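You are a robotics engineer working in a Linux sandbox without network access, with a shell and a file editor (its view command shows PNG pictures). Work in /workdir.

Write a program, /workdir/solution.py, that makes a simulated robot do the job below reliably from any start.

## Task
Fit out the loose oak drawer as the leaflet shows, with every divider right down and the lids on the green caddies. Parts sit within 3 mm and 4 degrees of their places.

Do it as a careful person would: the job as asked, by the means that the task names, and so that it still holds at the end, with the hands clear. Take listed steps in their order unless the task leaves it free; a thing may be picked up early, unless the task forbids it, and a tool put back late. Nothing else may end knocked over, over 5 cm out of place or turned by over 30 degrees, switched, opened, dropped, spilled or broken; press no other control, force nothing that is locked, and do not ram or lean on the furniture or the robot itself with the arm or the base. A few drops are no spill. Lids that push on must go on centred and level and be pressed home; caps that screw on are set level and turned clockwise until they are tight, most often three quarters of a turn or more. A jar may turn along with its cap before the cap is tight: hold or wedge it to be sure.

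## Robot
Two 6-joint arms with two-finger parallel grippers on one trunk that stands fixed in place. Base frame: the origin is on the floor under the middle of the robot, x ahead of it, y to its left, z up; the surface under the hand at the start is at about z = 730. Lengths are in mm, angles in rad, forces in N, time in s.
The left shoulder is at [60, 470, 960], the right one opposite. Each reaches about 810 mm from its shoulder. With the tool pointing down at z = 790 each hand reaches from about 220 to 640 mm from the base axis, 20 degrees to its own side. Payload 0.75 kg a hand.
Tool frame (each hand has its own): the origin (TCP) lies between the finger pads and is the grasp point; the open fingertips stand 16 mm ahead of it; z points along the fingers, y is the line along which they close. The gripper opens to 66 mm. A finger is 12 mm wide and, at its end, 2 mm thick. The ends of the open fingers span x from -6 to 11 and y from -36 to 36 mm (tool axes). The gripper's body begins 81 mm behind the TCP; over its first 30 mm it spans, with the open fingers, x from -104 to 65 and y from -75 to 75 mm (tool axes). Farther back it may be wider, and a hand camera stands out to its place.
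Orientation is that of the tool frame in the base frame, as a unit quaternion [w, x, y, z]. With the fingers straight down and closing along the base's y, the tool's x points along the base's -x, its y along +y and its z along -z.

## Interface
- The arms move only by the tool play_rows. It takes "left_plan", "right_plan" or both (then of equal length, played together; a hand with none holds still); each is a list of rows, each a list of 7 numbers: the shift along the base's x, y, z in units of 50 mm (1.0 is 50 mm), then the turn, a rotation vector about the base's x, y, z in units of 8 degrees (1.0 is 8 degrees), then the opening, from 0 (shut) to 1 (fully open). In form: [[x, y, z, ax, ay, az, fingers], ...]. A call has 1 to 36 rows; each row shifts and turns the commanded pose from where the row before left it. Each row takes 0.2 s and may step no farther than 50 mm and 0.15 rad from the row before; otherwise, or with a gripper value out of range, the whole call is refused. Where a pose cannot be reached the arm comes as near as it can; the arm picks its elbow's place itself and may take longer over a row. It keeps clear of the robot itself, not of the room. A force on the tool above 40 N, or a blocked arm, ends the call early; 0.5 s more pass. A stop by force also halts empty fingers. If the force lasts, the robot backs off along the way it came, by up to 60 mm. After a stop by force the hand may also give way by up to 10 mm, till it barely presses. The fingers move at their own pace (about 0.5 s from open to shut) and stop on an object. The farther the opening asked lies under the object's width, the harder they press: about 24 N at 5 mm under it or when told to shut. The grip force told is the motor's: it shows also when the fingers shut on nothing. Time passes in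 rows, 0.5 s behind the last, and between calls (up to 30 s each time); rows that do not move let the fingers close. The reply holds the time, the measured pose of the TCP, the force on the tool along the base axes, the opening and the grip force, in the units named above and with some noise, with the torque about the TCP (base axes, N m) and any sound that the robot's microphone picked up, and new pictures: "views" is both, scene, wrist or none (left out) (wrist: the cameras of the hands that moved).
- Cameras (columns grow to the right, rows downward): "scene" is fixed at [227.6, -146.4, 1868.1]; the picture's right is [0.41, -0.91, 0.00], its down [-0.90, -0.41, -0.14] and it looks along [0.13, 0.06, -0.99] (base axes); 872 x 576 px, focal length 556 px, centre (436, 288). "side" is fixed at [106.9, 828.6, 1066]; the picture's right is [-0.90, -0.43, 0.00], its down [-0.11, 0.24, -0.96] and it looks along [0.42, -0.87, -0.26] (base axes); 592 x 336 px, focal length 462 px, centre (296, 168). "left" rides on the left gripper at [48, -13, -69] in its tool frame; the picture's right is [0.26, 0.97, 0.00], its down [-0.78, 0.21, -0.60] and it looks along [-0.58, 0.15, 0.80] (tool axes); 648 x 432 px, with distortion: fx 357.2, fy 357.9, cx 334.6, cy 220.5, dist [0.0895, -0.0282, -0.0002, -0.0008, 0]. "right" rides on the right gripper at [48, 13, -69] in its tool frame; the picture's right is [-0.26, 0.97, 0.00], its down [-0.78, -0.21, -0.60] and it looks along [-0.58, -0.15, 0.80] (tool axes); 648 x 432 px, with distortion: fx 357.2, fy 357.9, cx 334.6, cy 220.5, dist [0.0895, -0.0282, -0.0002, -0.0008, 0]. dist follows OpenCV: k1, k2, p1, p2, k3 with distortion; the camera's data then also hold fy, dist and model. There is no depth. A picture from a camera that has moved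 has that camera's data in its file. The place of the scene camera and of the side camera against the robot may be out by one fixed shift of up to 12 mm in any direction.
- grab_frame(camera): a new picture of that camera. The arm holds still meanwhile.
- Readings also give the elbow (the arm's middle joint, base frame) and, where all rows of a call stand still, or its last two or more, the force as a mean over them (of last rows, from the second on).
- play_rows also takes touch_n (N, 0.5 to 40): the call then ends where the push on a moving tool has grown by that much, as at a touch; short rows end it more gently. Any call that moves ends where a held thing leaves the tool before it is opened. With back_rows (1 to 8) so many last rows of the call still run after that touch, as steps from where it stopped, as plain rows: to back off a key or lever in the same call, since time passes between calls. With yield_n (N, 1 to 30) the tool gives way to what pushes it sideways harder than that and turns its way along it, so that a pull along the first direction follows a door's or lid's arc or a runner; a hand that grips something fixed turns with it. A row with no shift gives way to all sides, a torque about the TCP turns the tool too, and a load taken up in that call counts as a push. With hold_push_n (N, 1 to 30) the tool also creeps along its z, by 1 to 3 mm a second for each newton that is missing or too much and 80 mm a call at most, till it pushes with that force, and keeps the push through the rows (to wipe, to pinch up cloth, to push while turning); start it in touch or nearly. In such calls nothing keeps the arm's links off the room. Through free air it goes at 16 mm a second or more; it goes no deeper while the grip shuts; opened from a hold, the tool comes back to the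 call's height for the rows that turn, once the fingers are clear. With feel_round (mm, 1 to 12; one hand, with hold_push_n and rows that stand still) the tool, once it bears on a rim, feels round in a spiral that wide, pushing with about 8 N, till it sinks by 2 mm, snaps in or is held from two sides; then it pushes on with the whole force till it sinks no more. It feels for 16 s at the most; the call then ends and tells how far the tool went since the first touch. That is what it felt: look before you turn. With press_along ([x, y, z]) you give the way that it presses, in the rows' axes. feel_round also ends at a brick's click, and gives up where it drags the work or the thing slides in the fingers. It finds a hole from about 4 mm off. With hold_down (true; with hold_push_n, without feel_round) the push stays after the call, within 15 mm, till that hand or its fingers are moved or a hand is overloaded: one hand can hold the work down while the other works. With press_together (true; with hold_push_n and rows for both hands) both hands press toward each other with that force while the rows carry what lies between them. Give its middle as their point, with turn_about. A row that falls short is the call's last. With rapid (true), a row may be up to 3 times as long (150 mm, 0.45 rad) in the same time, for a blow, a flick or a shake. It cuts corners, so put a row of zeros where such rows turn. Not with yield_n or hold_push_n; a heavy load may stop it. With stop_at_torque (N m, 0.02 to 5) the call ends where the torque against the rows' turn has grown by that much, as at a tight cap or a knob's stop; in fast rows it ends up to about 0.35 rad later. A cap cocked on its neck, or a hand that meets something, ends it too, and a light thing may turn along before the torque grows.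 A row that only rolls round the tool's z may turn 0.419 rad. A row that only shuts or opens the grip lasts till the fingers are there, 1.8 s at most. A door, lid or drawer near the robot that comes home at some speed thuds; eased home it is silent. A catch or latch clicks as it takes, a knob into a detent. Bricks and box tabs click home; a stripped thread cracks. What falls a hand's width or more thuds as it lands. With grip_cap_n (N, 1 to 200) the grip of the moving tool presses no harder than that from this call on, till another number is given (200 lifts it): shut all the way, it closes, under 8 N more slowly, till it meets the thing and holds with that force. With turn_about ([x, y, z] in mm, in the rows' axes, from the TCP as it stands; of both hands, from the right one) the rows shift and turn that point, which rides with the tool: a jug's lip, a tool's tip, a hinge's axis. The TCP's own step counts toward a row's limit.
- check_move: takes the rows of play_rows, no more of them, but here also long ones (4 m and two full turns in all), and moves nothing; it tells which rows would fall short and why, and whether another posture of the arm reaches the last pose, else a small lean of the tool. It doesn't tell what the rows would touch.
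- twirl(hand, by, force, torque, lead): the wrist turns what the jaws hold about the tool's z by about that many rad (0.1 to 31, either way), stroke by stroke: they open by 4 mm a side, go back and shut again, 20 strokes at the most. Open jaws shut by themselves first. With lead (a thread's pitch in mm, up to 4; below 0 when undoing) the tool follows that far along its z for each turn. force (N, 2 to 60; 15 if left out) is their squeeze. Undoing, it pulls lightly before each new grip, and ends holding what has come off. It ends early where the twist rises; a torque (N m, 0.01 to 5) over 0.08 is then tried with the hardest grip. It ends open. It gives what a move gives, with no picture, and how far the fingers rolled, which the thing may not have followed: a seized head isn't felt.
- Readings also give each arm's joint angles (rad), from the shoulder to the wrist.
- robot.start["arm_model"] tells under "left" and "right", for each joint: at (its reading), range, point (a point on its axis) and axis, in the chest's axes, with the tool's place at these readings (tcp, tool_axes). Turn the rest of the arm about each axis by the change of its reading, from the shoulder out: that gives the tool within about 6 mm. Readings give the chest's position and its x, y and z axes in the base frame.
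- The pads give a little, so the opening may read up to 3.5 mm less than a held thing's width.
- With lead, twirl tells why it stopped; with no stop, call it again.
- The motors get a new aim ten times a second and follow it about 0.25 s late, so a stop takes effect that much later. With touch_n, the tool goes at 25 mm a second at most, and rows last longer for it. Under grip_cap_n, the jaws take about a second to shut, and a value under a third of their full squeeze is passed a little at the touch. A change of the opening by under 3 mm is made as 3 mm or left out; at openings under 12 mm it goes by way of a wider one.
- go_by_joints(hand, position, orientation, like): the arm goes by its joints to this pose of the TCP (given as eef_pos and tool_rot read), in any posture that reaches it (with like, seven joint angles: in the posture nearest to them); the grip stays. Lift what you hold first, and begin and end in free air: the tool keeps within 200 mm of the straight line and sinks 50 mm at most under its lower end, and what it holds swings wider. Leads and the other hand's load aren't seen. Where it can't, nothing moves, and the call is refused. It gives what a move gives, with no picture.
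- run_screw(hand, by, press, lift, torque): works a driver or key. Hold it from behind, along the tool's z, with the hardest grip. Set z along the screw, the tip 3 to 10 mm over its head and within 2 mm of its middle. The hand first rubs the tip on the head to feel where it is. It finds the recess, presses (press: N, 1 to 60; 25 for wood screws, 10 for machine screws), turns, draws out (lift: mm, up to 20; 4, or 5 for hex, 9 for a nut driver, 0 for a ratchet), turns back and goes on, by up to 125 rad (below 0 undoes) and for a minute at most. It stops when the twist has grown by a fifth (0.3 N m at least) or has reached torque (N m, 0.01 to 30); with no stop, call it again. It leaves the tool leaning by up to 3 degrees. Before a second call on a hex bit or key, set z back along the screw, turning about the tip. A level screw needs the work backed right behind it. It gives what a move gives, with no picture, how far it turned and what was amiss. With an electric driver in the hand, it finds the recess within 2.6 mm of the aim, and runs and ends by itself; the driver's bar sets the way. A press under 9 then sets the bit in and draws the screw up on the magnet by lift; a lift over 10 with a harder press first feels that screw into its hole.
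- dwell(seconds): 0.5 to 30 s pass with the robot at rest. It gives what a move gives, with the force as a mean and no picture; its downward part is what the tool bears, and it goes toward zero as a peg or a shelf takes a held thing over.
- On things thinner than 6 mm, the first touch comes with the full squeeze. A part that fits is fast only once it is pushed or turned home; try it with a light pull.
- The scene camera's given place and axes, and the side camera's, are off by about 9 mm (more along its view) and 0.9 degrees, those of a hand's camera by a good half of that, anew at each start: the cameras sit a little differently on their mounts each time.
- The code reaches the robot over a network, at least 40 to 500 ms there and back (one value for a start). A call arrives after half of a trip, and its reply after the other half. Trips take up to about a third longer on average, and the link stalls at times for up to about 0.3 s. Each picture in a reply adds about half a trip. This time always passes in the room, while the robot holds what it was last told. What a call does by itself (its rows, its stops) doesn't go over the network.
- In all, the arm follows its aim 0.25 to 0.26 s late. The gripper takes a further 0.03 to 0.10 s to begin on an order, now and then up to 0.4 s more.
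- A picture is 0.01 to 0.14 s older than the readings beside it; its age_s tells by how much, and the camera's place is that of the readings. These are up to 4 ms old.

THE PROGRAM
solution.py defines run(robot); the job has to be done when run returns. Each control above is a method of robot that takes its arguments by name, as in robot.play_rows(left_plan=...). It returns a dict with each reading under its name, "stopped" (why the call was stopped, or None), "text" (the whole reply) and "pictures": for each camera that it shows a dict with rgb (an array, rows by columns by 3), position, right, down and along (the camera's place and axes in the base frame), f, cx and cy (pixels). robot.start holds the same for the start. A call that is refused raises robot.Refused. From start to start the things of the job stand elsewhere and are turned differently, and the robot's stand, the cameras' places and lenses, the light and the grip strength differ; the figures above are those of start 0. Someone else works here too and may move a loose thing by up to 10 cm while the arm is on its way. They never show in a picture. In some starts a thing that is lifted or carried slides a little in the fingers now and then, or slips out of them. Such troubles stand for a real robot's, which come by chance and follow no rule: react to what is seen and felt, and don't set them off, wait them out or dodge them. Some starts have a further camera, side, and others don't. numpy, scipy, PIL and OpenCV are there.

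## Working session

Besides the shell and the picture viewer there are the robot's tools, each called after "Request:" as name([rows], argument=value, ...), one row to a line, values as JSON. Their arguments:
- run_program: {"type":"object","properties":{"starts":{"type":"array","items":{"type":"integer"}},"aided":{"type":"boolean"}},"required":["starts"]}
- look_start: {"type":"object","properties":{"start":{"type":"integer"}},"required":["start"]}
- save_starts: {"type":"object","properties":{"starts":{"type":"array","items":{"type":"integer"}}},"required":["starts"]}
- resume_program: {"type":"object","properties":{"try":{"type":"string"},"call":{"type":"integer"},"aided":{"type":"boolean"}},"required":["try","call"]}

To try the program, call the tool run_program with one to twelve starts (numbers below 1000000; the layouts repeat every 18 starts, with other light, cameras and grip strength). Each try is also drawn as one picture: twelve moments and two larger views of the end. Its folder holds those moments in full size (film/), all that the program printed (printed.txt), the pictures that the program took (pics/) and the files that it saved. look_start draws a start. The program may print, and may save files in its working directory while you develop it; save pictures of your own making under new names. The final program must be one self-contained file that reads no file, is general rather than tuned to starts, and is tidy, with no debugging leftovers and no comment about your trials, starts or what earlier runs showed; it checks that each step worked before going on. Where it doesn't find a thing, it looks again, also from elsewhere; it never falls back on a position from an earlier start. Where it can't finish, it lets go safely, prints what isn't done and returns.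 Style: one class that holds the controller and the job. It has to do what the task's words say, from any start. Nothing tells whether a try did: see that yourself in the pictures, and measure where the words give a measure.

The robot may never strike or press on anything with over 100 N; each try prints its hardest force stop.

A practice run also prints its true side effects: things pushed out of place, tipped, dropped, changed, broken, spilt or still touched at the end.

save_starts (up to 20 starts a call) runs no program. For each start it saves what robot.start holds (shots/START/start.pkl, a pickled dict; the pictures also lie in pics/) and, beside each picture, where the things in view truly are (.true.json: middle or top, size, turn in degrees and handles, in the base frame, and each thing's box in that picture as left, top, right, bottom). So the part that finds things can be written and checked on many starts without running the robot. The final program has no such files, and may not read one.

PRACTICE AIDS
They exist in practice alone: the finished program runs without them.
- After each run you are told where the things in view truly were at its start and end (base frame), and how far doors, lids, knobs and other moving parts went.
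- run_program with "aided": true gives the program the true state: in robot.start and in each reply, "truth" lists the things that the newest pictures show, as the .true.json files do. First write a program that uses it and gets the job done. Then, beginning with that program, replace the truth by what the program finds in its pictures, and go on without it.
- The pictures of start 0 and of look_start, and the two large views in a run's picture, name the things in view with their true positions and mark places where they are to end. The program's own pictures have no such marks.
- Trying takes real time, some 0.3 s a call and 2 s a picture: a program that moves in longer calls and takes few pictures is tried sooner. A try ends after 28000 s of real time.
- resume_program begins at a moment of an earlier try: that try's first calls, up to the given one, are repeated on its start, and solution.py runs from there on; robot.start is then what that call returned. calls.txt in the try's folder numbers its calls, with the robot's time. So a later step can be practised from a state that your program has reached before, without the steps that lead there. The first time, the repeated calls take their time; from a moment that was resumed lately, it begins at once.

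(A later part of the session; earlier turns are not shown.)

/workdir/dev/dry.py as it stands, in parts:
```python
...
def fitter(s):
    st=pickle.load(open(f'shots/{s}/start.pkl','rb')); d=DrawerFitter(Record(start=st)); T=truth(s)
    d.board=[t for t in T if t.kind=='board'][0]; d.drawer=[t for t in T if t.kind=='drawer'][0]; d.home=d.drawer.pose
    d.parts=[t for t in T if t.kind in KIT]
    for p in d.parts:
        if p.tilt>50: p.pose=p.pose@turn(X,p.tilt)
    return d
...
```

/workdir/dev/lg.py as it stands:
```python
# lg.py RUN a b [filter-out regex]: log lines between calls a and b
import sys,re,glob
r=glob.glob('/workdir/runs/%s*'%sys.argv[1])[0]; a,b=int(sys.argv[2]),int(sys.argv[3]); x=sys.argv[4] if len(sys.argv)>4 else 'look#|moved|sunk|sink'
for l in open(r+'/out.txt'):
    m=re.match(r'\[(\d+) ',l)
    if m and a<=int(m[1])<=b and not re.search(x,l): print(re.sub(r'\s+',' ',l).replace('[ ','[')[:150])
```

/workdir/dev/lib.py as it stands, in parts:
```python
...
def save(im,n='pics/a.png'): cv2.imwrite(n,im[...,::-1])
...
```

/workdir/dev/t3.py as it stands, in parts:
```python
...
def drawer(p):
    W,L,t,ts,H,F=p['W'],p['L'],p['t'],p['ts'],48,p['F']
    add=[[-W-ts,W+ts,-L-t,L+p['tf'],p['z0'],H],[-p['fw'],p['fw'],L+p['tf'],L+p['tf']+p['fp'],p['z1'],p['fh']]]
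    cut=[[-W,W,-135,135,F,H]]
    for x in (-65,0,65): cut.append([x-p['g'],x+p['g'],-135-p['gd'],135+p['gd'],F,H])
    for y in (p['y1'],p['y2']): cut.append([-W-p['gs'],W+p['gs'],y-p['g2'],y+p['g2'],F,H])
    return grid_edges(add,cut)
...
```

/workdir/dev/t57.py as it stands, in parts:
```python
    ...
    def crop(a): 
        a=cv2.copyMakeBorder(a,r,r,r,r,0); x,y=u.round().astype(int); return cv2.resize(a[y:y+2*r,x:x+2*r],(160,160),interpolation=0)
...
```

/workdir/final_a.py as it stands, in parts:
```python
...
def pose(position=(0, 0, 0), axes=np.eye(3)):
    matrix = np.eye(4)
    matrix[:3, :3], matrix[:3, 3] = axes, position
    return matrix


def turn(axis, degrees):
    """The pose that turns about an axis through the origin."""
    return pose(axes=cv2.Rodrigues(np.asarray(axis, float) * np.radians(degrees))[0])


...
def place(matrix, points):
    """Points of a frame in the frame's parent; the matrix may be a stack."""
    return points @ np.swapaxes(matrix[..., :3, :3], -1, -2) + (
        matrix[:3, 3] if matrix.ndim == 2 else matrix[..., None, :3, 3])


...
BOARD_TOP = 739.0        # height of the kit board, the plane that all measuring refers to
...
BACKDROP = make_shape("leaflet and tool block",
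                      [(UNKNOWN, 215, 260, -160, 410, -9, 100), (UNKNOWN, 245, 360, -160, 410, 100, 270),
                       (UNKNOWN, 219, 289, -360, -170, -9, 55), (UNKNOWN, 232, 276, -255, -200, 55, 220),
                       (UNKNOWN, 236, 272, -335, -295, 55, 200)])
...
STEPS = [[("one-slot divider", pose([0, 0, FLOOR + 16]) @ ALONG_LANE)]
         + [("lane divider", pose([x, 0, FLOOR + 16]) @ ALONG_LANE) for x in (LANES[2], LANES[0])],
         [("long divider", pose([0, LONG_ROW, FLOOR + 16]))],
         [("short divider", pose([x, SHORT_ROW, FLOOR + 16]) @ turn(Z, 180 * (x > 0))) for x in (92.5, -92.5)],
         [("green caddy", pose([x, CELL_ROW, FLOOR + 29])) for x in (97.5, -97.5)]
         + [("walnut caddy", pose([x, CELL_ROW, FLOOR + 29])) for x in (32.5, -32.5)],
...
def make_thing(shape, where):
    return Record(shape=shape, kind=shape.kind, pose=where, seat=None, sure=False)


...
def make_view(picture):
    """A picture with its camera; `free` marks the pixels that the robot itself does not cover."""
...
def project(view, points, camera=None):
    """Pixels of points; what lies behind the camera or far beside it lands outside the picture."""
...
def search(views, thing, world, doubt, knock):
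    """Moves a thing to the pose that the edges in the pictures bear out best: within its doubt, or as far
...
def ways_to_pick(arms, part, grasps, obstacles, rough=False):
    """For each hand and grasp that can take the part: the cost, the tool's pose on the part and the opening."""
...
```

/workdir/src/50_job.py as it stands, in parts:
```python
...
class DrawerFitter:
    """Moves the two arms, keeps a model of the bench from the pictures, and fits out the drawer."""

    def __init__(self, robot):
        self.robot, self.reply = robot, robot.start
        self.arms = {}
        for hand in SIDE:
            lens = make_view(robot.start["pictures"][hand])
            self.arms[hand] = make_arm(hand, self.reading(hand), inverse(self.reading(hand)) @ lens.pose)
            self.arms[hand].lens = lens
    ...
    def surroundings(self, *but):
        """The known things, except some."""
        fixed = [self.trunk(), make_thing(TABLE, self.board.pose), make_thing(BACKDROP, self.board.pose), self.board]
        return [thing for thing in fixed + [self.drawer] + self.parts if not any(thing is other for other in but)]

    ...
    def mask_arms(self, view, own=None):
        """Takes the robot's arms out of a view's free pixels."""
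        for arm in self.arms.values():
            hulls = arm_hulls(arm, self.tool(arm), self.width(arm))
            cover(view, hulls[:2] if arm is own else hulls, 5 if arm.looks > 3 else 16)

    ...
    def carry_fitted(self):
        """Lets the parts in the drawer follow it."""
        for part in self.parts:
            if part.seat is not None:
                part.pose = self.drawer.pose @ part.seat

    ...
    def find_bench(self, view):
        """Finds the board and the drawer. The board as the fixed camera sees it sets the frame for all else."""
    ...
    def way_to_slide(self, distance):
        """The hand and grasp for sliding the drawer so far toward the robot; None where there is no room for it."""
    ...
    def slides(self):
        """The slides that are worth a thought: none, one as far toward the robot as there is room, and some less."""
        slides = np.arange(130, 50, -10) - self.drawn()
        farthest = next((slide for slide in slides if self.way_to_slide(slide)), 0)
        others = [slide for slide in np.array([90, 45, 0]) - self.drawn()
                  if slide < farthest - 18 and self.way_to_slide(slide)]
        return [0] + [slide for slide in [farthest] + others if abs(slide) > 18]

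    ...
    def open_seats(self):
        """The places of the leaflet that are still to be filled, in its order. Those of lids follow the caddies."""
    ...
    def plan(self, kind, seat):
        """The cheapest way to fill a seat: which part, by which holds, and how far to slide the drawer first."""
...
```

Request:
run_program(starts=[71,72,74,75], aided=true)

```text
start 71: the program ran to its end; ended at 1581 s after 566 calls; force stops 0; side effects: none; picture: runs/035_start71/film.png
truly, at the start (base frame, mm): lane divider middle [418.0, 375.0, 759.0], turned 0.0 degrees; one-slot divider middle [418.0, 265.0, 759.0], turned 0.0 degrees; lane divider middle [418.0, 320.0, 759.0], turned 0.0 degrees; long walnut divider middle [388.0, 469.0, 755.0], turned 159.0 degrees; short walnut divider middle [575.0, -189.0, 755.0], turned 175.0 degrees; short walnut divider middle [610.0, -320.0, 755.0], turned 114.0 degrees; painted caddy middle [322.0, -210.0, 768.0], turned -11.0 degrees; walnut caddy middle [404.0, -327.0, 768.0], turned -88.0 degrees; walnut caddy middle [479.0, -259.0, 768.0], turned 100.0 degrees; painted caddy middle [474.0, -347.0, 768.0], turned -92.0 degrees; caddy lid middle [318.0, -404.0, 754.0], turned -103.0 degrees; caddy lid middle [548.0, -362.0, 754.0], turned -85.0 degrees; loose oak drawer middle [420.0, 25.0, 789.0], turned 180.0 degrees; drawer kit board middle [425.0, 10.0, 741.0], turned -90.0 degrees; electric cross screwdriver middle [679.0, -217.0, 889.0], turned -90.0 degrees; way bar (green end pushed in: it drives in; red: o middle [674.0, -217.0, 838.0], slid to 5.0 (shut -5.0, open 5.0)
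truly, at the end (base frame, mm): lane divider middle [486.0, 2.0, 765.0], turned -90.0 degrees; one-slot divider middle [420.0, 1.0, 765.0], turned -90.0 degrees; lane divider middle [355.0, 2.0, 765.0], turned -90.0 degrees; long walnut divider middle [420.0, -72.0, 765.0], turned 180.0 degrees; short walnut divider middle [327.0, 31.0, 765.0], turned 0.0 degrees; short walnut divider middle [513.0, 32.0, 765.0], turned 180.0 degrees; painted caddy middle [322.0, -106.0, 778.0], turned -90.0 degrees; walnut caddy middle [386.0, -106.0, 778.0], turned 0.0 degrees; walnut caddy middle [451.0, -106.0, 778.0], turned 90.0 degrees; painted caddy middle [517.0, -105.0, 778.0], turned 179.0 degrees; caddy lid middle [322.0, -106.0, 815.0], turned 89.0 degrees; caddy lid middle [517.0, -105.0, 815.0], turned 179.0 degrees
truly, parts that move: way bar (green end pushed in: it drives in; red: o slides from -5 (shut) to 5 (open) mm: 5 at the start, 5 to 5 on the way, 5 at the end; electric cross screwdriver shaft turns from 0 (shut) to 360 (open) degrees: 0 at the start, 0 to 0 on the way, 0 at the end
Trouble: the lane divider has turned too far in the left hand.
Trouble: the right arm was stopped: stopped in row 7 (right hand): the held thing left the tool; the commanded pose is now the measured one.
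The drawer is fitted out.

start 72: the program ran to its end; ended at 1208 s after 466 calls; force stops 0; side effects: none; picture: runs/035_start72/film.png
truly, at the start (base frame, mm): lane divider middle [467.0, 275.0, 759.0], turned 0.0 degrees; one-slot divider middle [498.0, 128.0, 755.0], turned -174.0 degrees; lane divider middle [467.0, 220.0, 759.0], turned 0.0 degrees; long walnut divider middle [545.0, 362.0, 755.0], turned -150.0 degrees; short walnut divider middle [580.0, -315.0, 759.0], turned 0.0 degrees; short walnut divider middle [605.0, -461.0, 755.0], turned -97.0 degrees; painted caddy middle [355.0, -452.0, 768.0], turned -87.0 degrees; walnut caddy middle [352.0, -531.0, 768.0], turned 116.0 degrees; walnut caddy middle [421.0, -309.0, 768.0], turned 156.0 degrees; painted caddy middle [324.0, -367.0, 768.0], turned -99.0 degrees; caddy lid middle [430.0, -498.0, 754.0], turned -90.0 degrees; caddy lid middle [545.0, -475.0, 754.0], turned -82.0 degrees; loose oak drawer middle [470.0, -74.0, 789.0], turned -180.0 degrees; drawer kit board middle [475.0, -90.0, 741.0], turned -90.0 degrees; electric cross screwdriver middle [729.0, -317.0, 889.0], turned -90.0 degrees
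truly, at the end (base frame, mm): lane divider middle [405.0, -98.0, 765.0], turned -90.0 degrees; one-slot divider middle [470.0, -98.0, 765.0], turned -90.0 degrees; lane divider middle [535.0, -98.0, 765.0], turned -90.0 degrees; long walnut divider middle [470.0, -172.0, 765.0], turned 0.0 degrees; short walnut divider middle [377.0, -68.0, 765.0], turned 0.0 degrees; short walnut divider middle [562.0, -68.0, 765.0], turned -180.0 degrees; painted caddy middle [374.0, -205.0, 778.0], turned -91.0 degrees; walnut caddy middle [436.0, -204.0, 778.0], turned -90.0 degrees; walnut caddy middle [501.0, -203.0, 778.0], turned 180.0 degrees; painted caddy middle [566.0, -205.0, 778.0], turned 90.0 degrees; caddy lid middle [373.0, -206.0, 815.0], turned 89.0 degrees; caddy lid middle [566.0, -205.0, 815.0], turned 180.0 degrees
truly, parts that move: way bar (green end pushed in: it drives in; red: o slides from -5 (shut) to 5 (open) mm: 5 at the start, 5 to 5 on the way, 5 at the end; electric cross screwdriver shaft turns from 0 (shut) to 360 (open) degrees: 0 at the start, 0 to 0 on the way, 0 at the end
The drawer is fitted out.

start 74: the program ran to its end; ended at 1149 s after 440 calls; force stops 0; side effects: none; picture: runs/035_start74/film.png
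truly, at the start (base frame, mm): lane divider middle [417.0, 425.0, 759.0], turned 0.0 degrees; one-slot divider middle [417.0, 315.0, 759.0], turned 0.0 degrees; lane divider middle [417.0, 370.0, 759.0], turned 0.0 degrees; long walnut divider middle [417.0, 480.0, 759.0], turned 0.0 degrees; short walnut divider middle [582.0, -159.0, 755.0], turned 60.0 degrees; short walnut divider middle [474.0, -254.0, 755.0], turned -40.0 degrees; painted caddy middle [291.0, -231.0, 768.0], turned -71.0 degrees; walnut caddy middle [305.0, -327.0, 768.0], turned -19.0 degrees; walnut caddy middle [372.0, -214.0, 768.0], turned -159.0 degrees; painted caddy middle [527.0, -419.0, 765.0], turned -123.0 degrees; caddy lid middle [398.0, -366.0, 754.0], turned 137.0 degrees; caddy lid middle [495.0, -325.0, 754.0], turned -82.0 degrees; loose oak drawer middle [420.0, 75.0, 789.0], turned 180.0 degrees; drawer kit board middle [425.0, 60.0, 741.0], turned -90.0 degrees; electric cross screwdriver middle [679.0, -167.0, 889.0], turned -90.0 degrees; way bar (green end pushed in: it drives in; red: o middle [674.0, -167.0, 838.0], slid to 5.0 (shut -5.0, open 5.0)
truly, at the end (base frame, mm): lane divider middle [354.0, 52.0, 765.0], turned -90.0 degrees; one-slot divider middle [419.0, 52.0, 765.0], turned -90.0 degrees; lane divider middle [484.0, 52.0, 765.0], turned -90.0 degrees; long walnut divider middle [419.0, -22.0, 765.0], turned 180.0 degrees; short walnut divider middle [512.0, 82.0, 765.0], turned 180.0 degrees; short walnut divider middle [327.0, 82.0, 765.0], turned -1.0 degrees; painted caddy middle [321.0, -54.0, 778.0], turned -90.0 degrees; walnut caddy middle [385.0, -54.0, 778.0], turned 90.0 degrees; walnut caddy middle [451.0, -54.0, 778.0], turned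 90.0 degrees; painted caddy middle [518.0, -56.0, 778.0], turned -90.0 degrees; caddy lid middle [321.0, -53.0, 815.0], turned -180.0 degrees; caddy lid middle [518.0, -56.0, 815.0], turned 0.0 degrees
truly, parts that move: way bar (green end pushed in: it drives in; red: o slides from -5 (shut) to 5 (open) mm: 5 at the start, 5 to 5 on the way, 5 at the end; electric cross screwdriver shaft turns from 0 (shut) to 360 (open) degrees: 0 at the start, 0 to 0 on the way, 0 at the end
The drawer is fitted out.

start 75: the program ran to its end; ended at 1477 s after 555 calls; force stops 0; side effects: none; picture: runs/035_start75/film.png
truly, at the start (base frame, mm): lane divider middle [468.0, 325.0, 759.0], turned 0.0 degrees; one-slot divider middle [468.0, 215.0, 759.0], turned 0.0 degrees; lane divider middle [468.0, 270.0, 759.0], turned 0.0 degrees; long walnut divider middle [468.0, 380.0, 759.0], turned 0.0 degrees; short walnut divider middle [634.0, -264.0, 755.0], turned -93.0 degrees; short walnut divider middle [580.0, -325.0, 759.0], turned 0.0 degrees; painted caddy middle [355.0, -265.0, 768.0], turned -86.0 degrees; walnut caddy middle [355.0, -357.0, 768.0], turned -96.0 degrees; walnut caddy middle [458.0, -338.0, 768.0], turned -167.0 degrees; painted caddy middle [352.0, -490.0, 768.0], turned 95.0 degrees; caddy lid middle [439.0, -458.0, 754.0], turned 77.0 degrees; caddy lid middle [590.0, -402.0, 754.0], turned -142.0 degrees; loose oak drawer middle [470.0, -25.0, 789.0], turned 180.0 degrees; drawer kit board middle [475.0, -40.0, 741.0], turned -90.0 degrees; electric cross screwdriver middle [729.0, -267.0, 889.0], turned -90.0 degrees; way bar (green end pushed in: it drives in; red: o middle [724.0, -267.0, 838.0], slid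 to 5.0 (shut -5.0, open 5.0)
truly, at the end (base frame, mm): lane divider middle [409.0, -43.0, 765.0], turned -92.0 degrees; one-slot divider middle [474.0, -46.0, 765.0], turned -93.0 degrees; lane divider middle [539.0, -49.0, 765.0], turned -92.0 degrees; long walnut divider middle [471.0, -120.0, 765.0], turned -3.0 degrees; short walnut divider middle [568.0, -20.0, 765.0], turned 177.0 degrees; short walnut divider middle [383.0, -12.0, 765.0], turned -2.0 degrees; painted caddy middle [566.0, -158.0, 778.0], turned -2.0 degrees; walnut caddy middle [435.0, -152.0, 778.0], turned 178.0 degrees; walnut caddy middle [503.0, -153.0, 778.0], turned -93.0 degrees; painted caddy middle [373.0, -149.0, 778.0], turned -3.0 degrees; caddy lid middle [566.0, -158.0, 815.0], turned -2.0 degrees; caddy lid middle [372.0, -148.0, 815.0], turned -3.0 degrees
truly, parts that move: way bar (green end pushed in: it drives in; red: o slides from -5 (shut) to 5 (open) mm: 5 at the start, 5 to 5 on the way, 5 at the end; electric cross screwdriver shaft turns from 0 (shut) to 360 (open) degrees: 0 at the start, 0 to 0 on the way, 0 at the end
The drawer is fitted out.
```

```bash
cd /workdir; timeout 200 python3 dev/t62.py 035 | head -4; for r in runs/035*; do awk '/CENTRE from/{f=1} f{print} /DONE lid/{f=0}' $r/out.txt | grep "CENTRE\|  est\|DONE" | cut -c1-105; done; grep -h "TROUBLE\|UNCONF" runs/035*/out.txt | cut -c1-200
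```

```text
035_start71 -0.8,-0.9 | -1.8,-1.0 | -1.8,-1.2 | -0.8,-0.3 | -0.8,-0.9 | -0.8,-0.3 | lid dist [1.2 0.9]
035_start72  1.6,-0.7 | -1.4, 0.3 | -1.4, 1.3 | -1.4,-0.7 |  0.6,-1.7 | -1.4,-0.7 | lid dist [1.8 1.6]
035_start74 -0.8, 0.1 | -1.8, 0.2 | -0.8, 0.3 |  1.2,-1.5 | -0.8, 1.1 |  1.2,-1.5 | lid dist [1.4 1.9]
035_start75  0.7,-0.3 | -2.3,-0.8 |  0.7, 1.0 | -1.1,-1.5 | -0.4, 0.6 | -1.1,-1.5 | lid dist [0.7 1.9]
[522 t1472]   CENTRE from [ 1.1 -1.   0.7]
[524 t1475]     est [-0.   0.6  0.9  0.2  0.4 -0.5] TRUE [0.5 1.  0.5] yaw -0.9 tilt 0.0 grip [-0.3  0.1 
[524 t1475]   CENTRED [-0.   0.6  0.9]
[529 t1484] DONE lid est [-1.   0.1  0.7  0.2  0.  -0.7] TRUE [-0.5  0.   0.5] yaw -0.9 tilt 0.0
[549 t1532]   CENTRE from [-2.  -0.4  1. ]
[551 t1535]     est [-1.3  1.   0.8  0.4 -0.3 -0.2] TRUE [-1.5  2.   0.5] yaw 0.0 tilt 0.0 grip [ 1.7  0.
[553 t1539]     est [ 0.6  1.   1.8  0.9  0.7 -2. ] TRUE [1.5 1.  1.5] yaw -2.0 tilt 2.0 grip [ 1.6  0.3 
[553 t1539]   CENTRED [0.7 0.9 1.8]
[558 t1546] DONE lid est [ 0.  -1.3  0.8  0.1 -0.1 -0.4] TRUE [-0.5 -1.   0.5] yaw -1.0 tilt 0.0
[429 t1121]   CENTRE from [-0.5  0.3  0.6]
[429 t1121]   CENTRED [-0.5  0.3  0.6]
[434 t1130] DONE lid est [-1.2 -0.2  0.7 -0.   0.1 -0.2] TRUE [-1.5 -1.   0.5] yaw 0.3 tilt 0.0
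[457 t1177]   CENTRE from [ 0.6 -1.   0.6]
[457 t1177]   CENTRED [ 0.6 -1.   0.6]
[462 t1186] DONE lid est [ 0.4 -1.4  0.6 -0.  -0.1 -0.8] TRUE [ 0.5 -2.   0.5] yaw -1.4 tilt 0.0
[400 t1060]   CENTRE from [-1.6 -0.6  0.6]
[402 t1064]     est [ 0.9 -0.9  0.5  0.3 -0.   0.3] TRUE [ 0.5 -1.   0.5] yaw 0.0 tilt 0.0 grip [-0.6  0.
[402 t1064]   CENTRED [ 0.9 -0.9  0.5]
[407 t1072] DONE lid est [ 0.7 -1.4  0.8  0.   0.   0. ] TRUE [ 0.5 -2.   0.5] yaw 0.0 tilt 0.0
[427 t1112]   CENTRE from [-1.2 -0.7  0.6]
[429 t1115]     est [-0.2  1.4  0.7  0.1  0.5 -0.4] TRUE [-0.5  1.   0.5] yaw -0.9 tilt 0.0 grip [-0.7  0
[431 t1118]     est [-0.1  0.3  0.6  0.1  0.4 -0.1] TRUE [-0.5 -0.   0.5] yaw 0.1 tilt 0.0 grip [-0.7  0.
[431 t1118]   CENTRED [-0.   0.3  0.6]
[436 t1126] DONE lid est [-0.7  0.6  0.8  0.   0.   0.1] TRUE [-1.5  1.   0.5] yaw 0.1 tilt 0.0
[505 t1364]   CENTRE from [-0.5 -1.2  0.8]
[505 t1364]   CENTRED [-0.5 -1.2  0.8]
[510 t1371] DONE lid est [-0.7 -1.1  0.8  0.1  0.1  0.2] TRUE [-0.5 -1.1  0.5] yaw 0.1 tilt 0.0
[530 t1422]   CENTRE from [0.9 1.  1. ]
[530 t1422]   CENTRED [0.9 1.  1. ]
[535 t1429] DONE lid est [ 0.4  0.3  0.8  0.2 -0.1 -0.3] TRUE [ 0.2 -0.3  0.5] yaw -0.3 tilt 0.0
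[88 t326] TROUBLE the lane divider has turned too far in the left hand @ fill_all fill fill put_in put_in lower check_reach
[278 t818] TROUBLE the right arm was stopped: stopped in row 7 (right hand): the held thing left the tool; the commanded pose is now the measured one @ fill_all fill fill hand_over travel
[561 t1561]   UNCONFIRMED lid 1.00/11 True P0.9
[562 t1566]   UNCONFIRMED lid 1.00/11 True P1.3
```

```bash
cd /workdir && cat > dev/t63.py <<'EOF'
import glob,pickle,numpy as np,re,os
for r in sorted(glob.glob('/workdir/runs/0[23]*_start*')):
    if not os.path.exists(r+'/out.txt'): continue
    ev=re.findall(r'\[(\d+) t\d+\] TROUBLE (.*(?:left the tool|has slipped).*)',open(r+'/out.txt').read())
    if not ev: continue
    st,calls=pickle.load(open(r+'/calls.pkl','rb'))
    for n,txt in ev:
        k=int(n)-1
        if k>=len(calls): continue
        h='left' if re.search(r'the left|left hand',txt) else 'right'; q=calls[k][2]
        print(r[14:],n,h,'from',np.round(calls[k-1][2][h+'_eef_pos']),'at',np.round(q[h+'_eef_pos']),txt.split('@')[1][10:],re.findall(r'[^.;\n]*(?:thud|sound)[^.;\n]*',q['text'])[:1])
EOF
timeout 400 python3 dev/t63.py; python3 dev/lg.py 035_start71 262 300 | grep -v "look#" | cut -c1-210 | head -20
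```

```text
025_start33 244 left from [472. 348. 815.] at [474. 348. 816.] fill fill hand_over travel park []
026_start26 110 left from [451. 315. 772.] at [451. 315. 812.] fill fill take move []
026_start30 488 right from [ 556. -218.  833.] at [ 544. -221.  825.] fill fill put_in put_in press []
028_start34 197 left from [537. 342. 765.] at [540. 341. 803.] fill fill take move []
029_start40 91 left from [451. 264. 773.] at [450. 265. 809.] fill fill take move []
029_start40 108 left from [508. 266. 772.] at [508. 266. 806.] fill fill take move []
033_start61 142 left from [398. 286. 773.] at [400. 287. 812.] fill fill take move []
033_start61 238 left from [532. 332. 778.] at [533. 331. 813.] fill fill take move []
035_start71 278 right from [ 619. -349.  808.] at [ 621. -349.  906.] fill fill hand_over travel []
[266 t776] DONE long divider est [0.2 0.6 -0.1 -0.1 -0. -0. ] TRUE [1. 0.5 0. ] yaw 0.0 tilt 0.0 
[266 t776] PLAN short divider [92.5 30. ] cost 9.0 slide 0 (('right', 500), ('left', 462)) [608.3 -331.3 754.5] lean 51 cpu 7.8 
[275 t806] pinch miss [-0.2 0.7 0.3 -0.2 -0. -0.1] 7.0 
[278 t818] TROUBLE the right arm was stopped: stopped in row 7 (right hand): the held thing left the tool; the commanded pose is now the measured one 
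[283 t827] RECOGNISE 1 cpu 4 short? 616,-362,769 t49 0.74/12 m0.0 {} 
[285 t838] RECOGNISE 2 cpu 5 short? 622,-354,758 t24 0.41/65 m0.1 {} 
[287 t849] RECOGNISE 3 cpu 4 short 629,-357,745 t1 0.93/92 m3.7 {} 
[287 t849] PLAN short divider [92.5 30. ] cost 5.5 slide 0 (('right', 173), ('left', 463)) [629.5 -356.9 745.1] lean 35 cpu 1.1 
[299 t877] pinch miss [-0.1 -0.6 0.8 0. -0.1 0.1] 7.2 
```

```bash
cd /workdir && cat src/*.py > solution.py && cp solution.py final_b.py && rm -rf src_036 && cp -r src src_036 && python3 -c "import solution" && awk 'length>120{print FNR}' solution.py && grep -n "truth\|open(\|pickle\|imwrite\|start [0-9]" solution.py; md5sum solution.py
```

```text
5ee7df67a6d5ce32b69425e42f5a6dd5  solution.py
```

Request:
run_program(starts=[76,77,78,79], aided=false)

```text
start 76: the program ran to its end; ended at 1247 s after 446 calls; force stops 0; side effects: none; picture: runs/036_start76/film.png
truly, at the start (base frame, mm): lane divider middle [517.0, 325.0, 759.0], turned 0.0 degrees; one-slot divider middle [517.0, 215.0, 759.0], turned 0.0 degrees; lane divider middle [517.0, 270.0, 759.0], turned 0.0 degrees; long walnut divider middle [517.0, 380.0, 759.0], turned 0.0 degrees; short walnut divider middle [727.0, -218.0, 746.0], turned -87.0 degrees; short walnut divider middle [630.0, -325.0, 759.0], turned 0.0 degrees; painted caddy middle [573.0, -252.0, 768.0], turned 114.0 degrees; walnut caddy middle [397.0, -369.0, 768.0], turned 81.0 degrees; walnut caddy middle [491.0, -247.0, 768.0], turned -162.0 degrees; painted caddy middle [385.0, -452.0, 768.0], turned -3.0 degrees; caddy lid middle [504.0, -453.0, 754.0], turned 37.0 degrees; caddy lid middle [582.0, -383.0, 754.0], turned 91.0 degrees; loose oak drawer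 middle [520.0, -25.0, 789.0], turned 180.0 degrees; drawer kit board middle [525.0, -40.0, 741.0], turned -90.0 degrees
truly, at the end (base frame, mm): lane divider middle [323.0, -53.0, 765.0], turned -94.0 degrees; one-slot divider middle [388.0, -58.0, 765.0], turned -94.0 degrees; lane divider middle [452.0, -61.0, 765.0], turned -94.0 degrees; long walnut divider middle [383.0, -131.0, 765.0], turned -4.0 degrees; short walnut divider middle [727.0, -218.0, 746.0], turned -87.0 degrees; short walnut divider middle [482.0, -33.0, 765.0], turned 176.0 degrees; painted caddy middle [573.0, -252.0, 768.0], turned 114.0 degrees; walnut caddy middle [397.0, -369.0, 768.0], turned 81.0 degrees; walnut caddy middle [491.0, -248.0, 768.0], turned -162.0 degrees; painted caddy middle [385.0, -452.0, 768.0], turned -3.0 degrees; caddy lid middle [504.0, -453.0, 754.0], turned 37.0 degrees; caddy lid middle [582.0, -383.0, 754.0], turned 91.0 degrees
truly, parts that move: way bar (green end pushed in: it drives in; red: o slides from -5 (shut) to 5 (open) mm: 5 at the start, 5 to 5 on the way, 5 at the end; electric cross screwdriver shaft turns from 0 (shut) to 360 (open) degrees: 0 at the start, 0 to 0 on the way, 0 at the end
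Trouble: the lane divider has turned too far in the left hand.
Trouble: no short divider can be reached.
Trouble: no short divider can be reached.
Trouble: no short divider can be reached.
Trouble: no short divider can be reached.
Trouble: no short divider can be reached.
Trouble: no short divider can be reached.
Trouble: no short divider can be reached.
Trouble: no short divider can be reached.
Trouble: no short divider can be reached.
Trouble: no short divider can be reached.
Trouble: no short divider can be reached.
Trouble: no short divider can be reached.
Trouble: no short divider can be reached.
Trouble: no short divider can be reached.
Trouble: no short divider can be reached.
Trouble: no short divider can be reached.
Trouble: no short divider can be reached.
Trouble: no short divider can be reached.
Trouble: no short divider can be reached.
Trouble: no short divider can be reached.
Trouble: no short divider can be reached.
Trouble: no short divider can be reached.
Trouble: no short divider can be reached.
Trouble: no short divider can be reached.
Not done: short divider, green caddy, green caddy, walnut caddy, walnut caddy, lid, lid.

start 77: the program ran to its end; ended at 1254 s after 508 calls; force stops 0; side effects: none; picture: runs/036_start77/film.png
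truly, at the start (base frame, mm): lane divider middle [517.0, 275.0, 759.0], turned 0.0 degrees; one-slot divider middle [517.0, 165.0, 759.0], turned 0.0 degrees; lane divider middle [517.0, 220.0, 759.0], turned 0.0 degrees; long walnut divider middle [597.0, 359.0, 755.0], turned 13.0 degrees; short walnut divider middle [565.0, -266.0, 755.0], turned 172.0 degrees; short walnut divider middle [633.0, -433.0, 755.0], turned 35.0 degrees; painted caddy middle [376.0, -308.0, 768.0], turned -7.0 degrees; walnut caddy middle [390.0, -452.0, 768.0], turned -31.0 degrees; walnut caddy middle [487.0, -469.0, 768.0], turned -83.0 degrees; painted caddy middle [550.0, -390.0, 768.0], turned -175.0 degrees; caddy lid middle [453.0, -545.0, 754.0], turned 79.0 degrees; caddy lid middle [649.0, -520.0, 754.0], turned -50.0 degrees; loose oak drawer middle [520.0, -75.0, 789.0], turned 180.0 degrees; drawer kit board middle [525.0, -90.0, 741.0], turned -90.0 degrees
truly, at the end (base frame, mm): lane divider middle [458.0, -89.0, 765.0], turned -93.0 degrees; one-slot divider middle [523.0, -93.0, 765.0], turned -93.0 degrees; lane divider middle [589.0, -97.0, 765.0], turned -93.0 degrees; long walnut divider middle [520.0, -167.0, 765.0], turned 177.0 degrees; short walnut divider middle [618.0, -69.0, 765.0], turned 177.0 degrees; short walnut divider middle [433.0, -58.0, 765.0], turned -2.0 degrees; painted caddy middle [421.0, -195.0, 778.0], turned 177.0 degrees; walnut caddy middle [484.0, -197.0, 778.0], turned 87.0 degrees; walnut caddy middle [550.0, -201.0, 778.0], turned 177.0 degrees; painted caddy middle [615.0, -206.0, 778.0], turned -93.0 degrees; caddy lid middle [615.0, -207.0, 815.0], turned 177.0 degrees; caddy lid middle [421.0, -195.0, 815.0], turned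 177.0 degrees
truly, parts that move: way bar (green end pushed in: it drives in; red: o slides from -5 (shut) to 5 (open) mm: 5 at the start, 5 to 5 on the way, 5 at the end; electric cross screwdriver shaft turns from 0 (shut) to 360 (open) degrees: 0 at the start, 0 to 0 on the way, 0 at the end
The drawer is fitted out.

start 78: the program ran to its end; ended at 1676 s after 599 calls; force stops 0; side effects: none; picture: runs/036_start78/film.png
truly, at the start (base frame, mm): lane divider middle [467.0, 325.0, 759.0], turned 0.0 degrees; one-slot divider middle [467.0, 215.0, 759.0], turned 0.0 degrees; lane divider middle [467.0, 270.0, 759.0], turned 0.0 degrees; long walnut divider middle [531.0, 416.0, 755.0], turned 173.0 degrees; short walnut divider middle [580.0, -265.0, 759.0], turned 0.0 degrees; short walnut divider middle [628.0, -377.0, 755.0], turned -1.0 degrees; painted caddy middle [321.0, -344.0, 768.0], turned 82.0 degrees; walnut caddy middle [437.0, -260.0, 768.0], turned -177.0 degrees; walnut caddy middle [320.0, -444.0, 768.0], turned -102.0 degrees; painted caddy middle [307.0, -246.0, 768.0], turned 7.0 degrees; caddy lid middle [416.0, -480.0, 754.0], turned 27.0 degrees; caddy lid middle [509.0, -430.0, 754.0], turned -4.0 degrees; loose oak drawer middle [470.0, -25.0, 789.0], turned 180.0 degrees; drawer kit board middle [475.0, -40.0, 741.0], turned -90.0 degrees; electric cross screwdriver middle [729.0, -267.0, 889.0], turned -90.0 degrees; way bar (green end pushed in: it drives in; red: o middle [724.0, -267.0, 838.0], slid to 5.0 (shut -5.0, open 5.0)
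truly, at the end (base frame, mm): lane divider middle [409.0, -42.0, 765.0], turned -91.0 degrees; one-slot divider middle [474.0, -44.0, 765.0], turned -91.0 degrees; lane divider middle [538.0, -45.0, 765.0], turned -91.0 degrees; long walnut divider middle [472.0, -117.0, 765.0], turned 179.0 degrees; short walnut divider middle [566.0, -15.0, 765.0], turned 178.0 degrees; short walnut divider middle [382.0, -11.0, 765.0], turned -1.0 degrees; painted caddy middle [373.0, -149.0, 778.0], turned 89.0 degrees; walnut caddy middle [503.0, -152.0, 778.0], turned 179.0 degrees; walnut caddy middle [438.0, -151.0, 778.0], turned -1.0 degrees; painted caddy middle [569.0, -153.0, 778.0], turned -92.0 degrees; caddy lid middle [373.0, -148.0, 815.0], turned -1.0 degrees; caddy lid middle [569.0, -154.0, 815.0], turned -92.0 degrees
truly, parts that move: way bar (green end pushed in: it drives in; red: o slides from -5 (shut) to 5 (open) mm: 5 at the start, 5 to 5 on the way, 5 at the end; electric cross screwdriver shaft turns from 0 (shut) to 360 (open) degrees: 0 at the start, 0 to 0 on the way, 0 at the end
Trouble: the right hand has missed the short divider.
The drawer is fitted out.

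start 79: the program ran to its end; ended at 1123 s after 454 calls; force stops 0; side effects: none; picture: runs/036_start79/film.png
truly, at the start (base frame, mm): lane divider middle [467.0, 275.0, 759.0], turned 0.0 degrees; one-slot divider middle [467.0, 165.0, 759.0], turned 0.0 degrees; lane divider middle [467.0, 220.0, 759.0], turned 0.0 degrees; long walnut divider middle [467.0, 330.0, 759.0], turned 0.0 degrees; short walnut divider middle [580.0, -315.0, 759.0], turned 0.0 degrees; short walnut divider middle [615.0, -444.0, 755.0], turned -110.0 degrees; painted caddy middle [529.0, -549.0, 768.0], turned 89.0 degrees; walnut caddy middle [496.0, -336.0, 768.0], turned -77.0 degrees; walnut caddy middle [381.0, -305.0, 768.0], turned 43.0 degrees; painted caddy middle [454.0, -427.0, 768.0], turned -137.0 degrees; caddy lid middle [344.0, -504.0, 754.0], turned 159.0 degrees; caddy lid middle [545.0, -475.0, 754.0], turned -82.0 degrees; loose oak drawer middle [470.0, -74.0, 789.0], turned -180.0 degrees; drawer kit board middle [475.0, -90.0, 741.0], turned -90.0 degrees
truly, at the end (base frame, mm): lane divider middle [405.0, -98.0, 765.0], turned -90.0 degrees; one-slot divider middle [470.0, -98.0, 765.0], turned -90.0 degrees; lane divider middle [535.0, -97.0, 765.0], turned -90.0 degrees; long walnut divider middle [470.0, -171.0, 765.0], turned 0.0 degrees; short walnut divider middle [377.0, -68.0, 765.0], turned 0.0 degrees; short walnut divider middle [563.0, -67.0, 765.0], turned 180.0 degrees; painted caddy middle [567.0, -204.0, 778.0], turned 90.0 degrees; walnut caddy middle [503.0, -204.0, 778.0], turned -91.0 degrees; walnut caddy middle [436.0, -205.0, 778.0], turned 89.0 degrees; painted caddy middle [373.0, -205.0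, 778.0], turned -91.0 degrees; caddy lid middle [373.0, -205.0, 815.0], turned 89.0 degrees; caddy lid middle [567.0, -205.0, 815.0], turned -180.0 degrees
truly, parts that move: way bar (green end pushed in: it drives in; red: o slides from -5 (shut) to 5 (open) mm: 5 at the start, 5 to 5 on the way, 5 at the end; electric cross screwdriver shaft turns from 0 (shut) to 360 (open) degrees: 0 at the start, 0 to 0 on the way, 0 at the end
The drawer is fitted out.
```

```bash
cd /workdir; ls runs/036_start76/pics | grep png | tail -42 | tr '\n' ' '; tail -30 runs/036_start76/calls.txt | tr '\n' ';'; grep -h "PLAN short" runs/029_start40/out.txt runs/025_start22/out.txt | cut -c1-170
```

```text
419_right.png 437_left.png 437_right.png 439_left.png 439_right.png 444_left.png 444_right.png 446_left.png 446_right.png 452_left.png 452_right.png 454_left.png 454_right.png 456_left.png 456_right.png 458_left.png 458_right.png 463_left.png 463_right.png 467_scene.png 468_scene.png 469_scene.png 470_scene.png 471_scene.png 472_scene.png 473_scene.png 474_scene.png 475_scene.png 476_scene.png 477_scene.png 478_scene.png 479_scene.png 480_scene.png 481_scene.png 482_scene.png 483_scene.png 484_scene.png 485_scene.png 486_scene.png 487_scene.png 488_scene.png 489_scene.png 417 1099.4 s play_rows;418 1101.5 s play_rows;419 1103.8 s play_rows;420 1104.6 s play_rows;421 1117.4 s play_rows;422 1125.3 s play_rows;423 1126.2 s play_rows;424 1126.3 s grab_frame;425 1131.8 s grab_frame;426 1137.5 s grab_frame;427 1142.9 s grab_frame;428 1148.1 s grab_frame;429 1153.6 s grab_frame;430 1159.1 s grab_frame;431 1164.7 s grab_frame;432 1170.0 s grab_frame;433 1175.2 s grab_frame;434 1180.6 s grab_frame;435 1186.0 s grab_frame;436 1191.5 s grab_frame;437 1197.1 s grab_frame;438 1202.7 s grab_frame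;439 1208.1 s grab_frame;440 1213.7 s grab_frame;441 1219.3 s grab_frame;442 1225.0 s grab_frame;443 1230.5 s grab_frame;444 1235.8 s grab_frame;445 1241.1 s grab_frame;446 1246.7 s grab_frame;[279 t806] PLAN short divider [92.5 30. ] cost 7.2 slide 0 (('right', 165), ('left', 72), ('right', 175)) [ 634.4 -310.8  758.9] lean 12 cpu 9.6
[368 t1026] PLAN short divider [-92.5  30. ] cost 18.2 slide -119 (('right', 620), ('left', 0), ('right', 115)) [ 732.4 -204.6  745.7] lean 42 cpu 5.1
[384 t1069] PLAN short divider [-92.5  30. ] cost 15.8 slide 0 (('right', 620), ('left', 0), ('right', 115)) [ 732.4 -204.6  745.7] lean 42 cpu 5.1
[233 t641] PLAN short divider [92.5 30. ] cost 7.2 slide 0 (('right', 23), ('left', 162), ('right', 29)) [ 634.1 -328.5  758.9] lean 12 cpu 10.1
[298 t817] PLAN short divider [-92.5  30. ] cost 19.2 slide -121 (('right', 600), ('left', 0), ('right', 81)) [ 731.5 -221.7  745.1] lean 42 cpu 5.0
[313 t852] PLAN short divider [-92.5  30. ] cost 16.8 slide 0 (('right', 600), ('left', 108), ('right', 80)) [ 731.5 -221.7  745.1] lean 42 cpu 5.2
```

```bash
cd /workdir && cat > dev/t64.py <<'EOF'
exec(open('dev/dry.py').read().split("if __name__")[0])
def state(x,y,yaw):
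    d=fitter(4); d.drawer.pose=pose([x,y,BOARD_TOP])@turn(Z,yaw)
    for kind,seat in [s for st in STEPS for s in st][:5]:
        c=[p for p in d.parts if p.kind==kind and p.seat is None]; min(c,key=lambda p:p.pose[0,3]).seat=seat
    d.carry_fitted(); return d
if sys.argv[0].endswith('t64.py'):
  for a in ((388,-58,-4),(388,-52,-2)):
    d=state(*a); kind,seat=d.open_seats()[0]
    print(a,'slides',d.slides(),'back',[bool(d.way_to_slide(s)) for s in (-132,-87,-42,-20)])
    p=d.plan(kind,seat); print(' plan',p.cost,getattr(p,'slide',None))
    part=[q for q in d.parts if q.kind==kind and q.seat is None][0]
    for dx in (0,5,10,15,20):
        tw=make_thing(part.shape,pose([dx,0,0])@part.pose); w=ways_to_pick(d.arms,tw,d.grasps[kind],d.surroundings(part),True)
        print('  dx',dx,len(w),min([x.cost for x in w.values()]+[np.inf]))
EOF
OMP_NUM_THREADS=1 timeout 550 python3 dev/t64.py; python3 -c "
from PIL import Image
Image.open('runs/036_start76/pics/489_scene.png').crop((300,100,760,440)).resize((920,680),Image.LANCZOS).save('pics/a.png')"
```

```text
(388, -58, -4) slides [0, np.float64(-42.0), np.float64(-87.0), np.float64(-132.0)] back [True, True, True, True]
 plan 18.11799479727358 -132.0
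  dx 0 4 10.16725148074228
  dx 5 0 inf
  dx 10 0 inf
  dx 15 0 inf
  dx 20 0 inf
(388, -52, -2) slides [0, np.float64(-42.0), np.float64(-87.0), np.float64(-132.0)] back [True, True, True, True]
 plan 18.11219620492345 -132.0
  dx 0 4 10.16725148074228
  dx 5 0 inf
  dx 10 0 inf
  dx 15 0 inf
  dx 20 0 inf
```

View /workdir/pics/a.png

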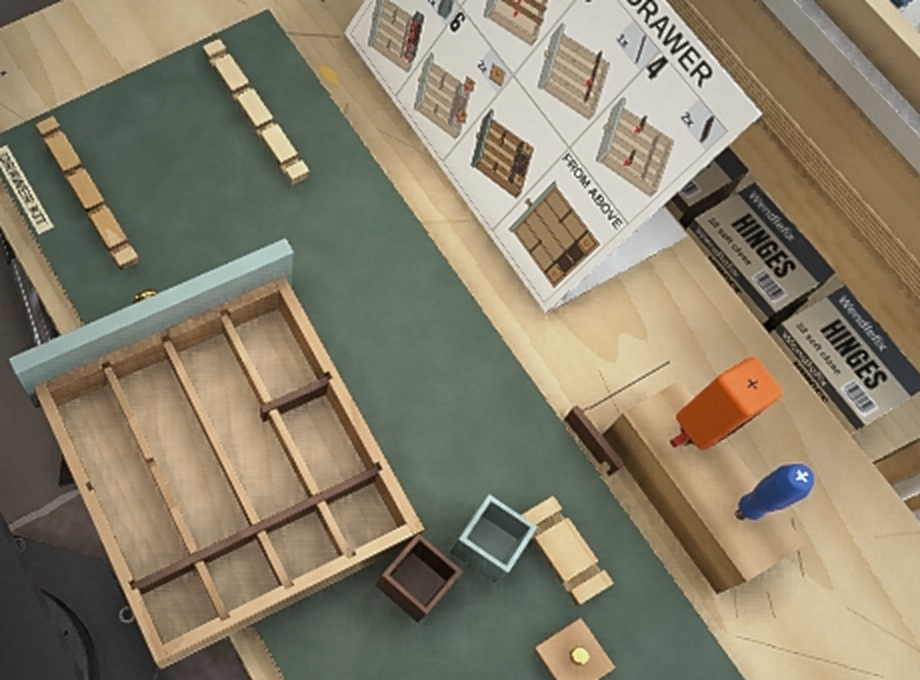

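```bash
cd /workdir && cat > dev/t65.py <<'EOF'
exec(open('dev/dry.py').read().split("if __name__")[0])
rows=[]
for s in (0,1,4,9,10,13,15,17):
    st=pickle.load(open(f'shots/{s}/start.pkl','rb')); d=DrawerFitter(Record(start=st)); v=make_view(st['pictures']['scene'])
    try: d.mask_arms(v); d.find_bench(v)
    except Trouble: print(s,'no bench'); continue
    ys,xs=np.meshgrid(np.arange(60,-440,-1.),np.arange(330,160,-1.))
    P=place(d.board.pose,np.stack([xs,ys,0*xs-9],-1).reshape(-1,3)); u=project(v,P).reshape(*xs.shape,2).astype(np.float32)
    im=cv2.remap(v.rgb,u,None,cv2.INTER_CUBIC)
    for b in BACKDROP.solids[[0,2]]: cv2.rectangle(im,(int(60-b[0,1]),int(330-b[0,0])),(int(60-b[1,1]),int(330-b[1,0])),(255,0,0),1)
    cv2.putText(im,str(s),(4,16),0,.6,(0,0,255),2); rows.append(im)
rows+= [0*rows[0]]*(len(rows)%2)
cv2.imwrite('pics/a.png',np.vstack([np.hstack(rows[k:k+2]) for k in range(0,len(rows),2)])[...,::-1])
EOF
OMP_NUM_THREADS=1 timeout 550 python3 dev/t65.py
```

```text
(no output)
```

View /workdir/pics/a.png

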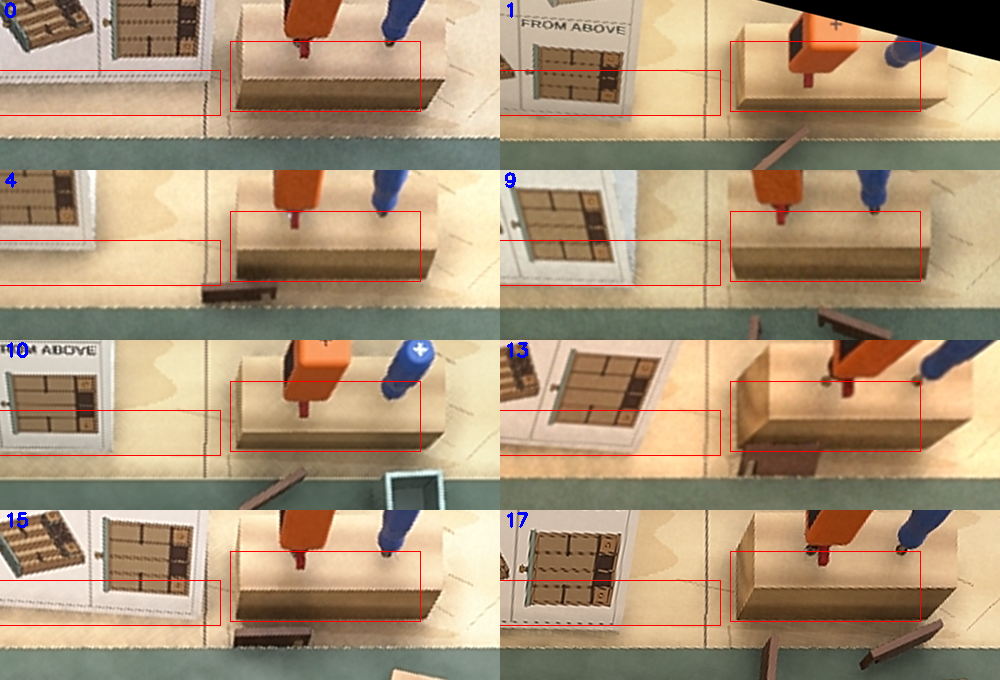

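```bash
cd /workdir && cat > dev/t66.py <<'EOF'
# margins of the picks: cheapest pick cost under errors of the shoulder's place and of the part's place
exec(open('dev/dry.py').read().split("if __name__")[0])
for s in map(int,sys.argv[1:]):
    d=fitter(s)
    for part in d.parts:
        def cost(sh,dp):
            for a in d.arms.values(): a.errors[6:9]=sh
            tw=make_thing(part.shape,pose(dp)@part.pose); others=d.surroundings(part)
            for rough in (False,True):
                w=ways_to_pick(d.arms,tw,d.grasps[part.kind],others,rough)
                if w and (rough or min(x.cost for x in w.values())<4): return min(x.cost for x in w.values()),len(w)
            return np.inf,0
        c=cost([-12,0,5],[0,0,0])
        if c[0]>5: print(s,part.kind,part.pose[:3,3].round(),' '.join('%s%s %.1f/%d'%(sh,dp,*cost(sh,dp)) for sh,dp in (([0,0,0],[0,0,0]),([-6,0,0],[0,0,0]),([0,0,0],[2,0,0]),([0,0,0],[-2,0,0]),([0,0,0],[0,0,-1.5]))).replace(', ',','),'| far %.1f/%d'%c,flush=True)
EOF
(OMP_NUM_THREADS=1 timeout 560 python3 dev/t66.py 0 1 2 3 4 5 6 7 8 > /tmp/a.txt &  OMP_NUM_THREADS=1 timeout 560 python3 dev/t66.py 9 10 11 12 13 14 15 16 17 > /tmp/b.txt; wait); cat /tmp/a.txt /tmp/b.txt | sed 's/\[0,0,0\]//g'
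```

```text
4 short divider [ 727. -218.  746.]  inf/0 [-6,0,0] inf/0 [2,0,0] inf/0 [-2,0,0] 10.7/2 [0,0,-1.5] inf/0 | far inf/0
13 short divider [ 680. -303.  741.]  inf/0 [-6,0,0] inf/0 [2,0,0] inf/0 [-2,0,0] inf/0 [0,0,-1.5] inf/0 | far inf/0
```

```bash
cd /workdir && ls runs/028_start49/cp_s[45]* runs/029_start40/cp_s5* runs/025_start22/cp_s5*; grep -h "PLAN short\|PLAN long" runs/028_start49/out.txt runs/02[3-6]_start31/out.txt 2>/dev/null| cut -c1-170; grep -n "def load\|def restore\|def from_cp" -r dev/*.py | head; sed -n 1,12p dev/lib.py | cut -c1-200
```

```text
runs/025_start22/cp_s5_233.pkl
runs/028_start49/cp_s4_193.pkl
runs/028_start49/cp_s5_246.pkl
runs/029_start40/cp_s5_279.pkl
[193 t632] PLAN long divider [  0. -74.] cost 5.2 slide 0 (('left', 493), ('right', 182)) [552.1 379.  739.1] lean 20 cpu 2.6
[246 t755] PLAN short divider [92.5 30. ] cost 2.5 slide 0 (('right', 134),) [ 534.3 -380.7  754.3] lean 24 cpu 1.5
[277 t835] PLAN short divider [-92.5  30. ] cost 12.9 slide 81 (('right', 796), ('left', 0), ('right', 126)) [ 695.3 -308.6  743.8] lean 31 cpu 3.0
[292 t869] PLAN short divider [-92.5  30. ] cost inf cpu 3.0
[302 t920] PLAN short divider [-92.5  30. ] cost 9.9 slide 0 (('right', 783), ('left', 470)) [ 694.9 -308.6  741.4] lean 40 cpu 2.5
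dev/lib.py:51:def load_case(c):
dev/sv.py:5:def load_survey(run):
dev/wrap.py:114:    def restore(s,blob):
import os; os.environ["OMP_NUM_THREADS"]=os.environ["OPENBLAS_NUM_THREADS"]="1"
import glob,pickle,json,sys
for f in sorted(glob.glob('/workdir/src/*.py')): exec(compile(open(f).read(),f,'exec'))
np.set_printoptions(linewidth=200,suppress=True,precision=2)
def pics(run,tag=None):
    out=[]
    for e in pickle.load(open(f'runs/{run}/log.pkl','rb')):
        if (tag is None or e['tag']==tag) and e['rep'].get('pictures'):
            for c,p in e['rep']['pictures'].items(): out.append((c,p,e))
    return out
def save(im,n='pics/a.png'): cv2.imwrite(n,im[...,::-1])
def tile(ims,cols):
```

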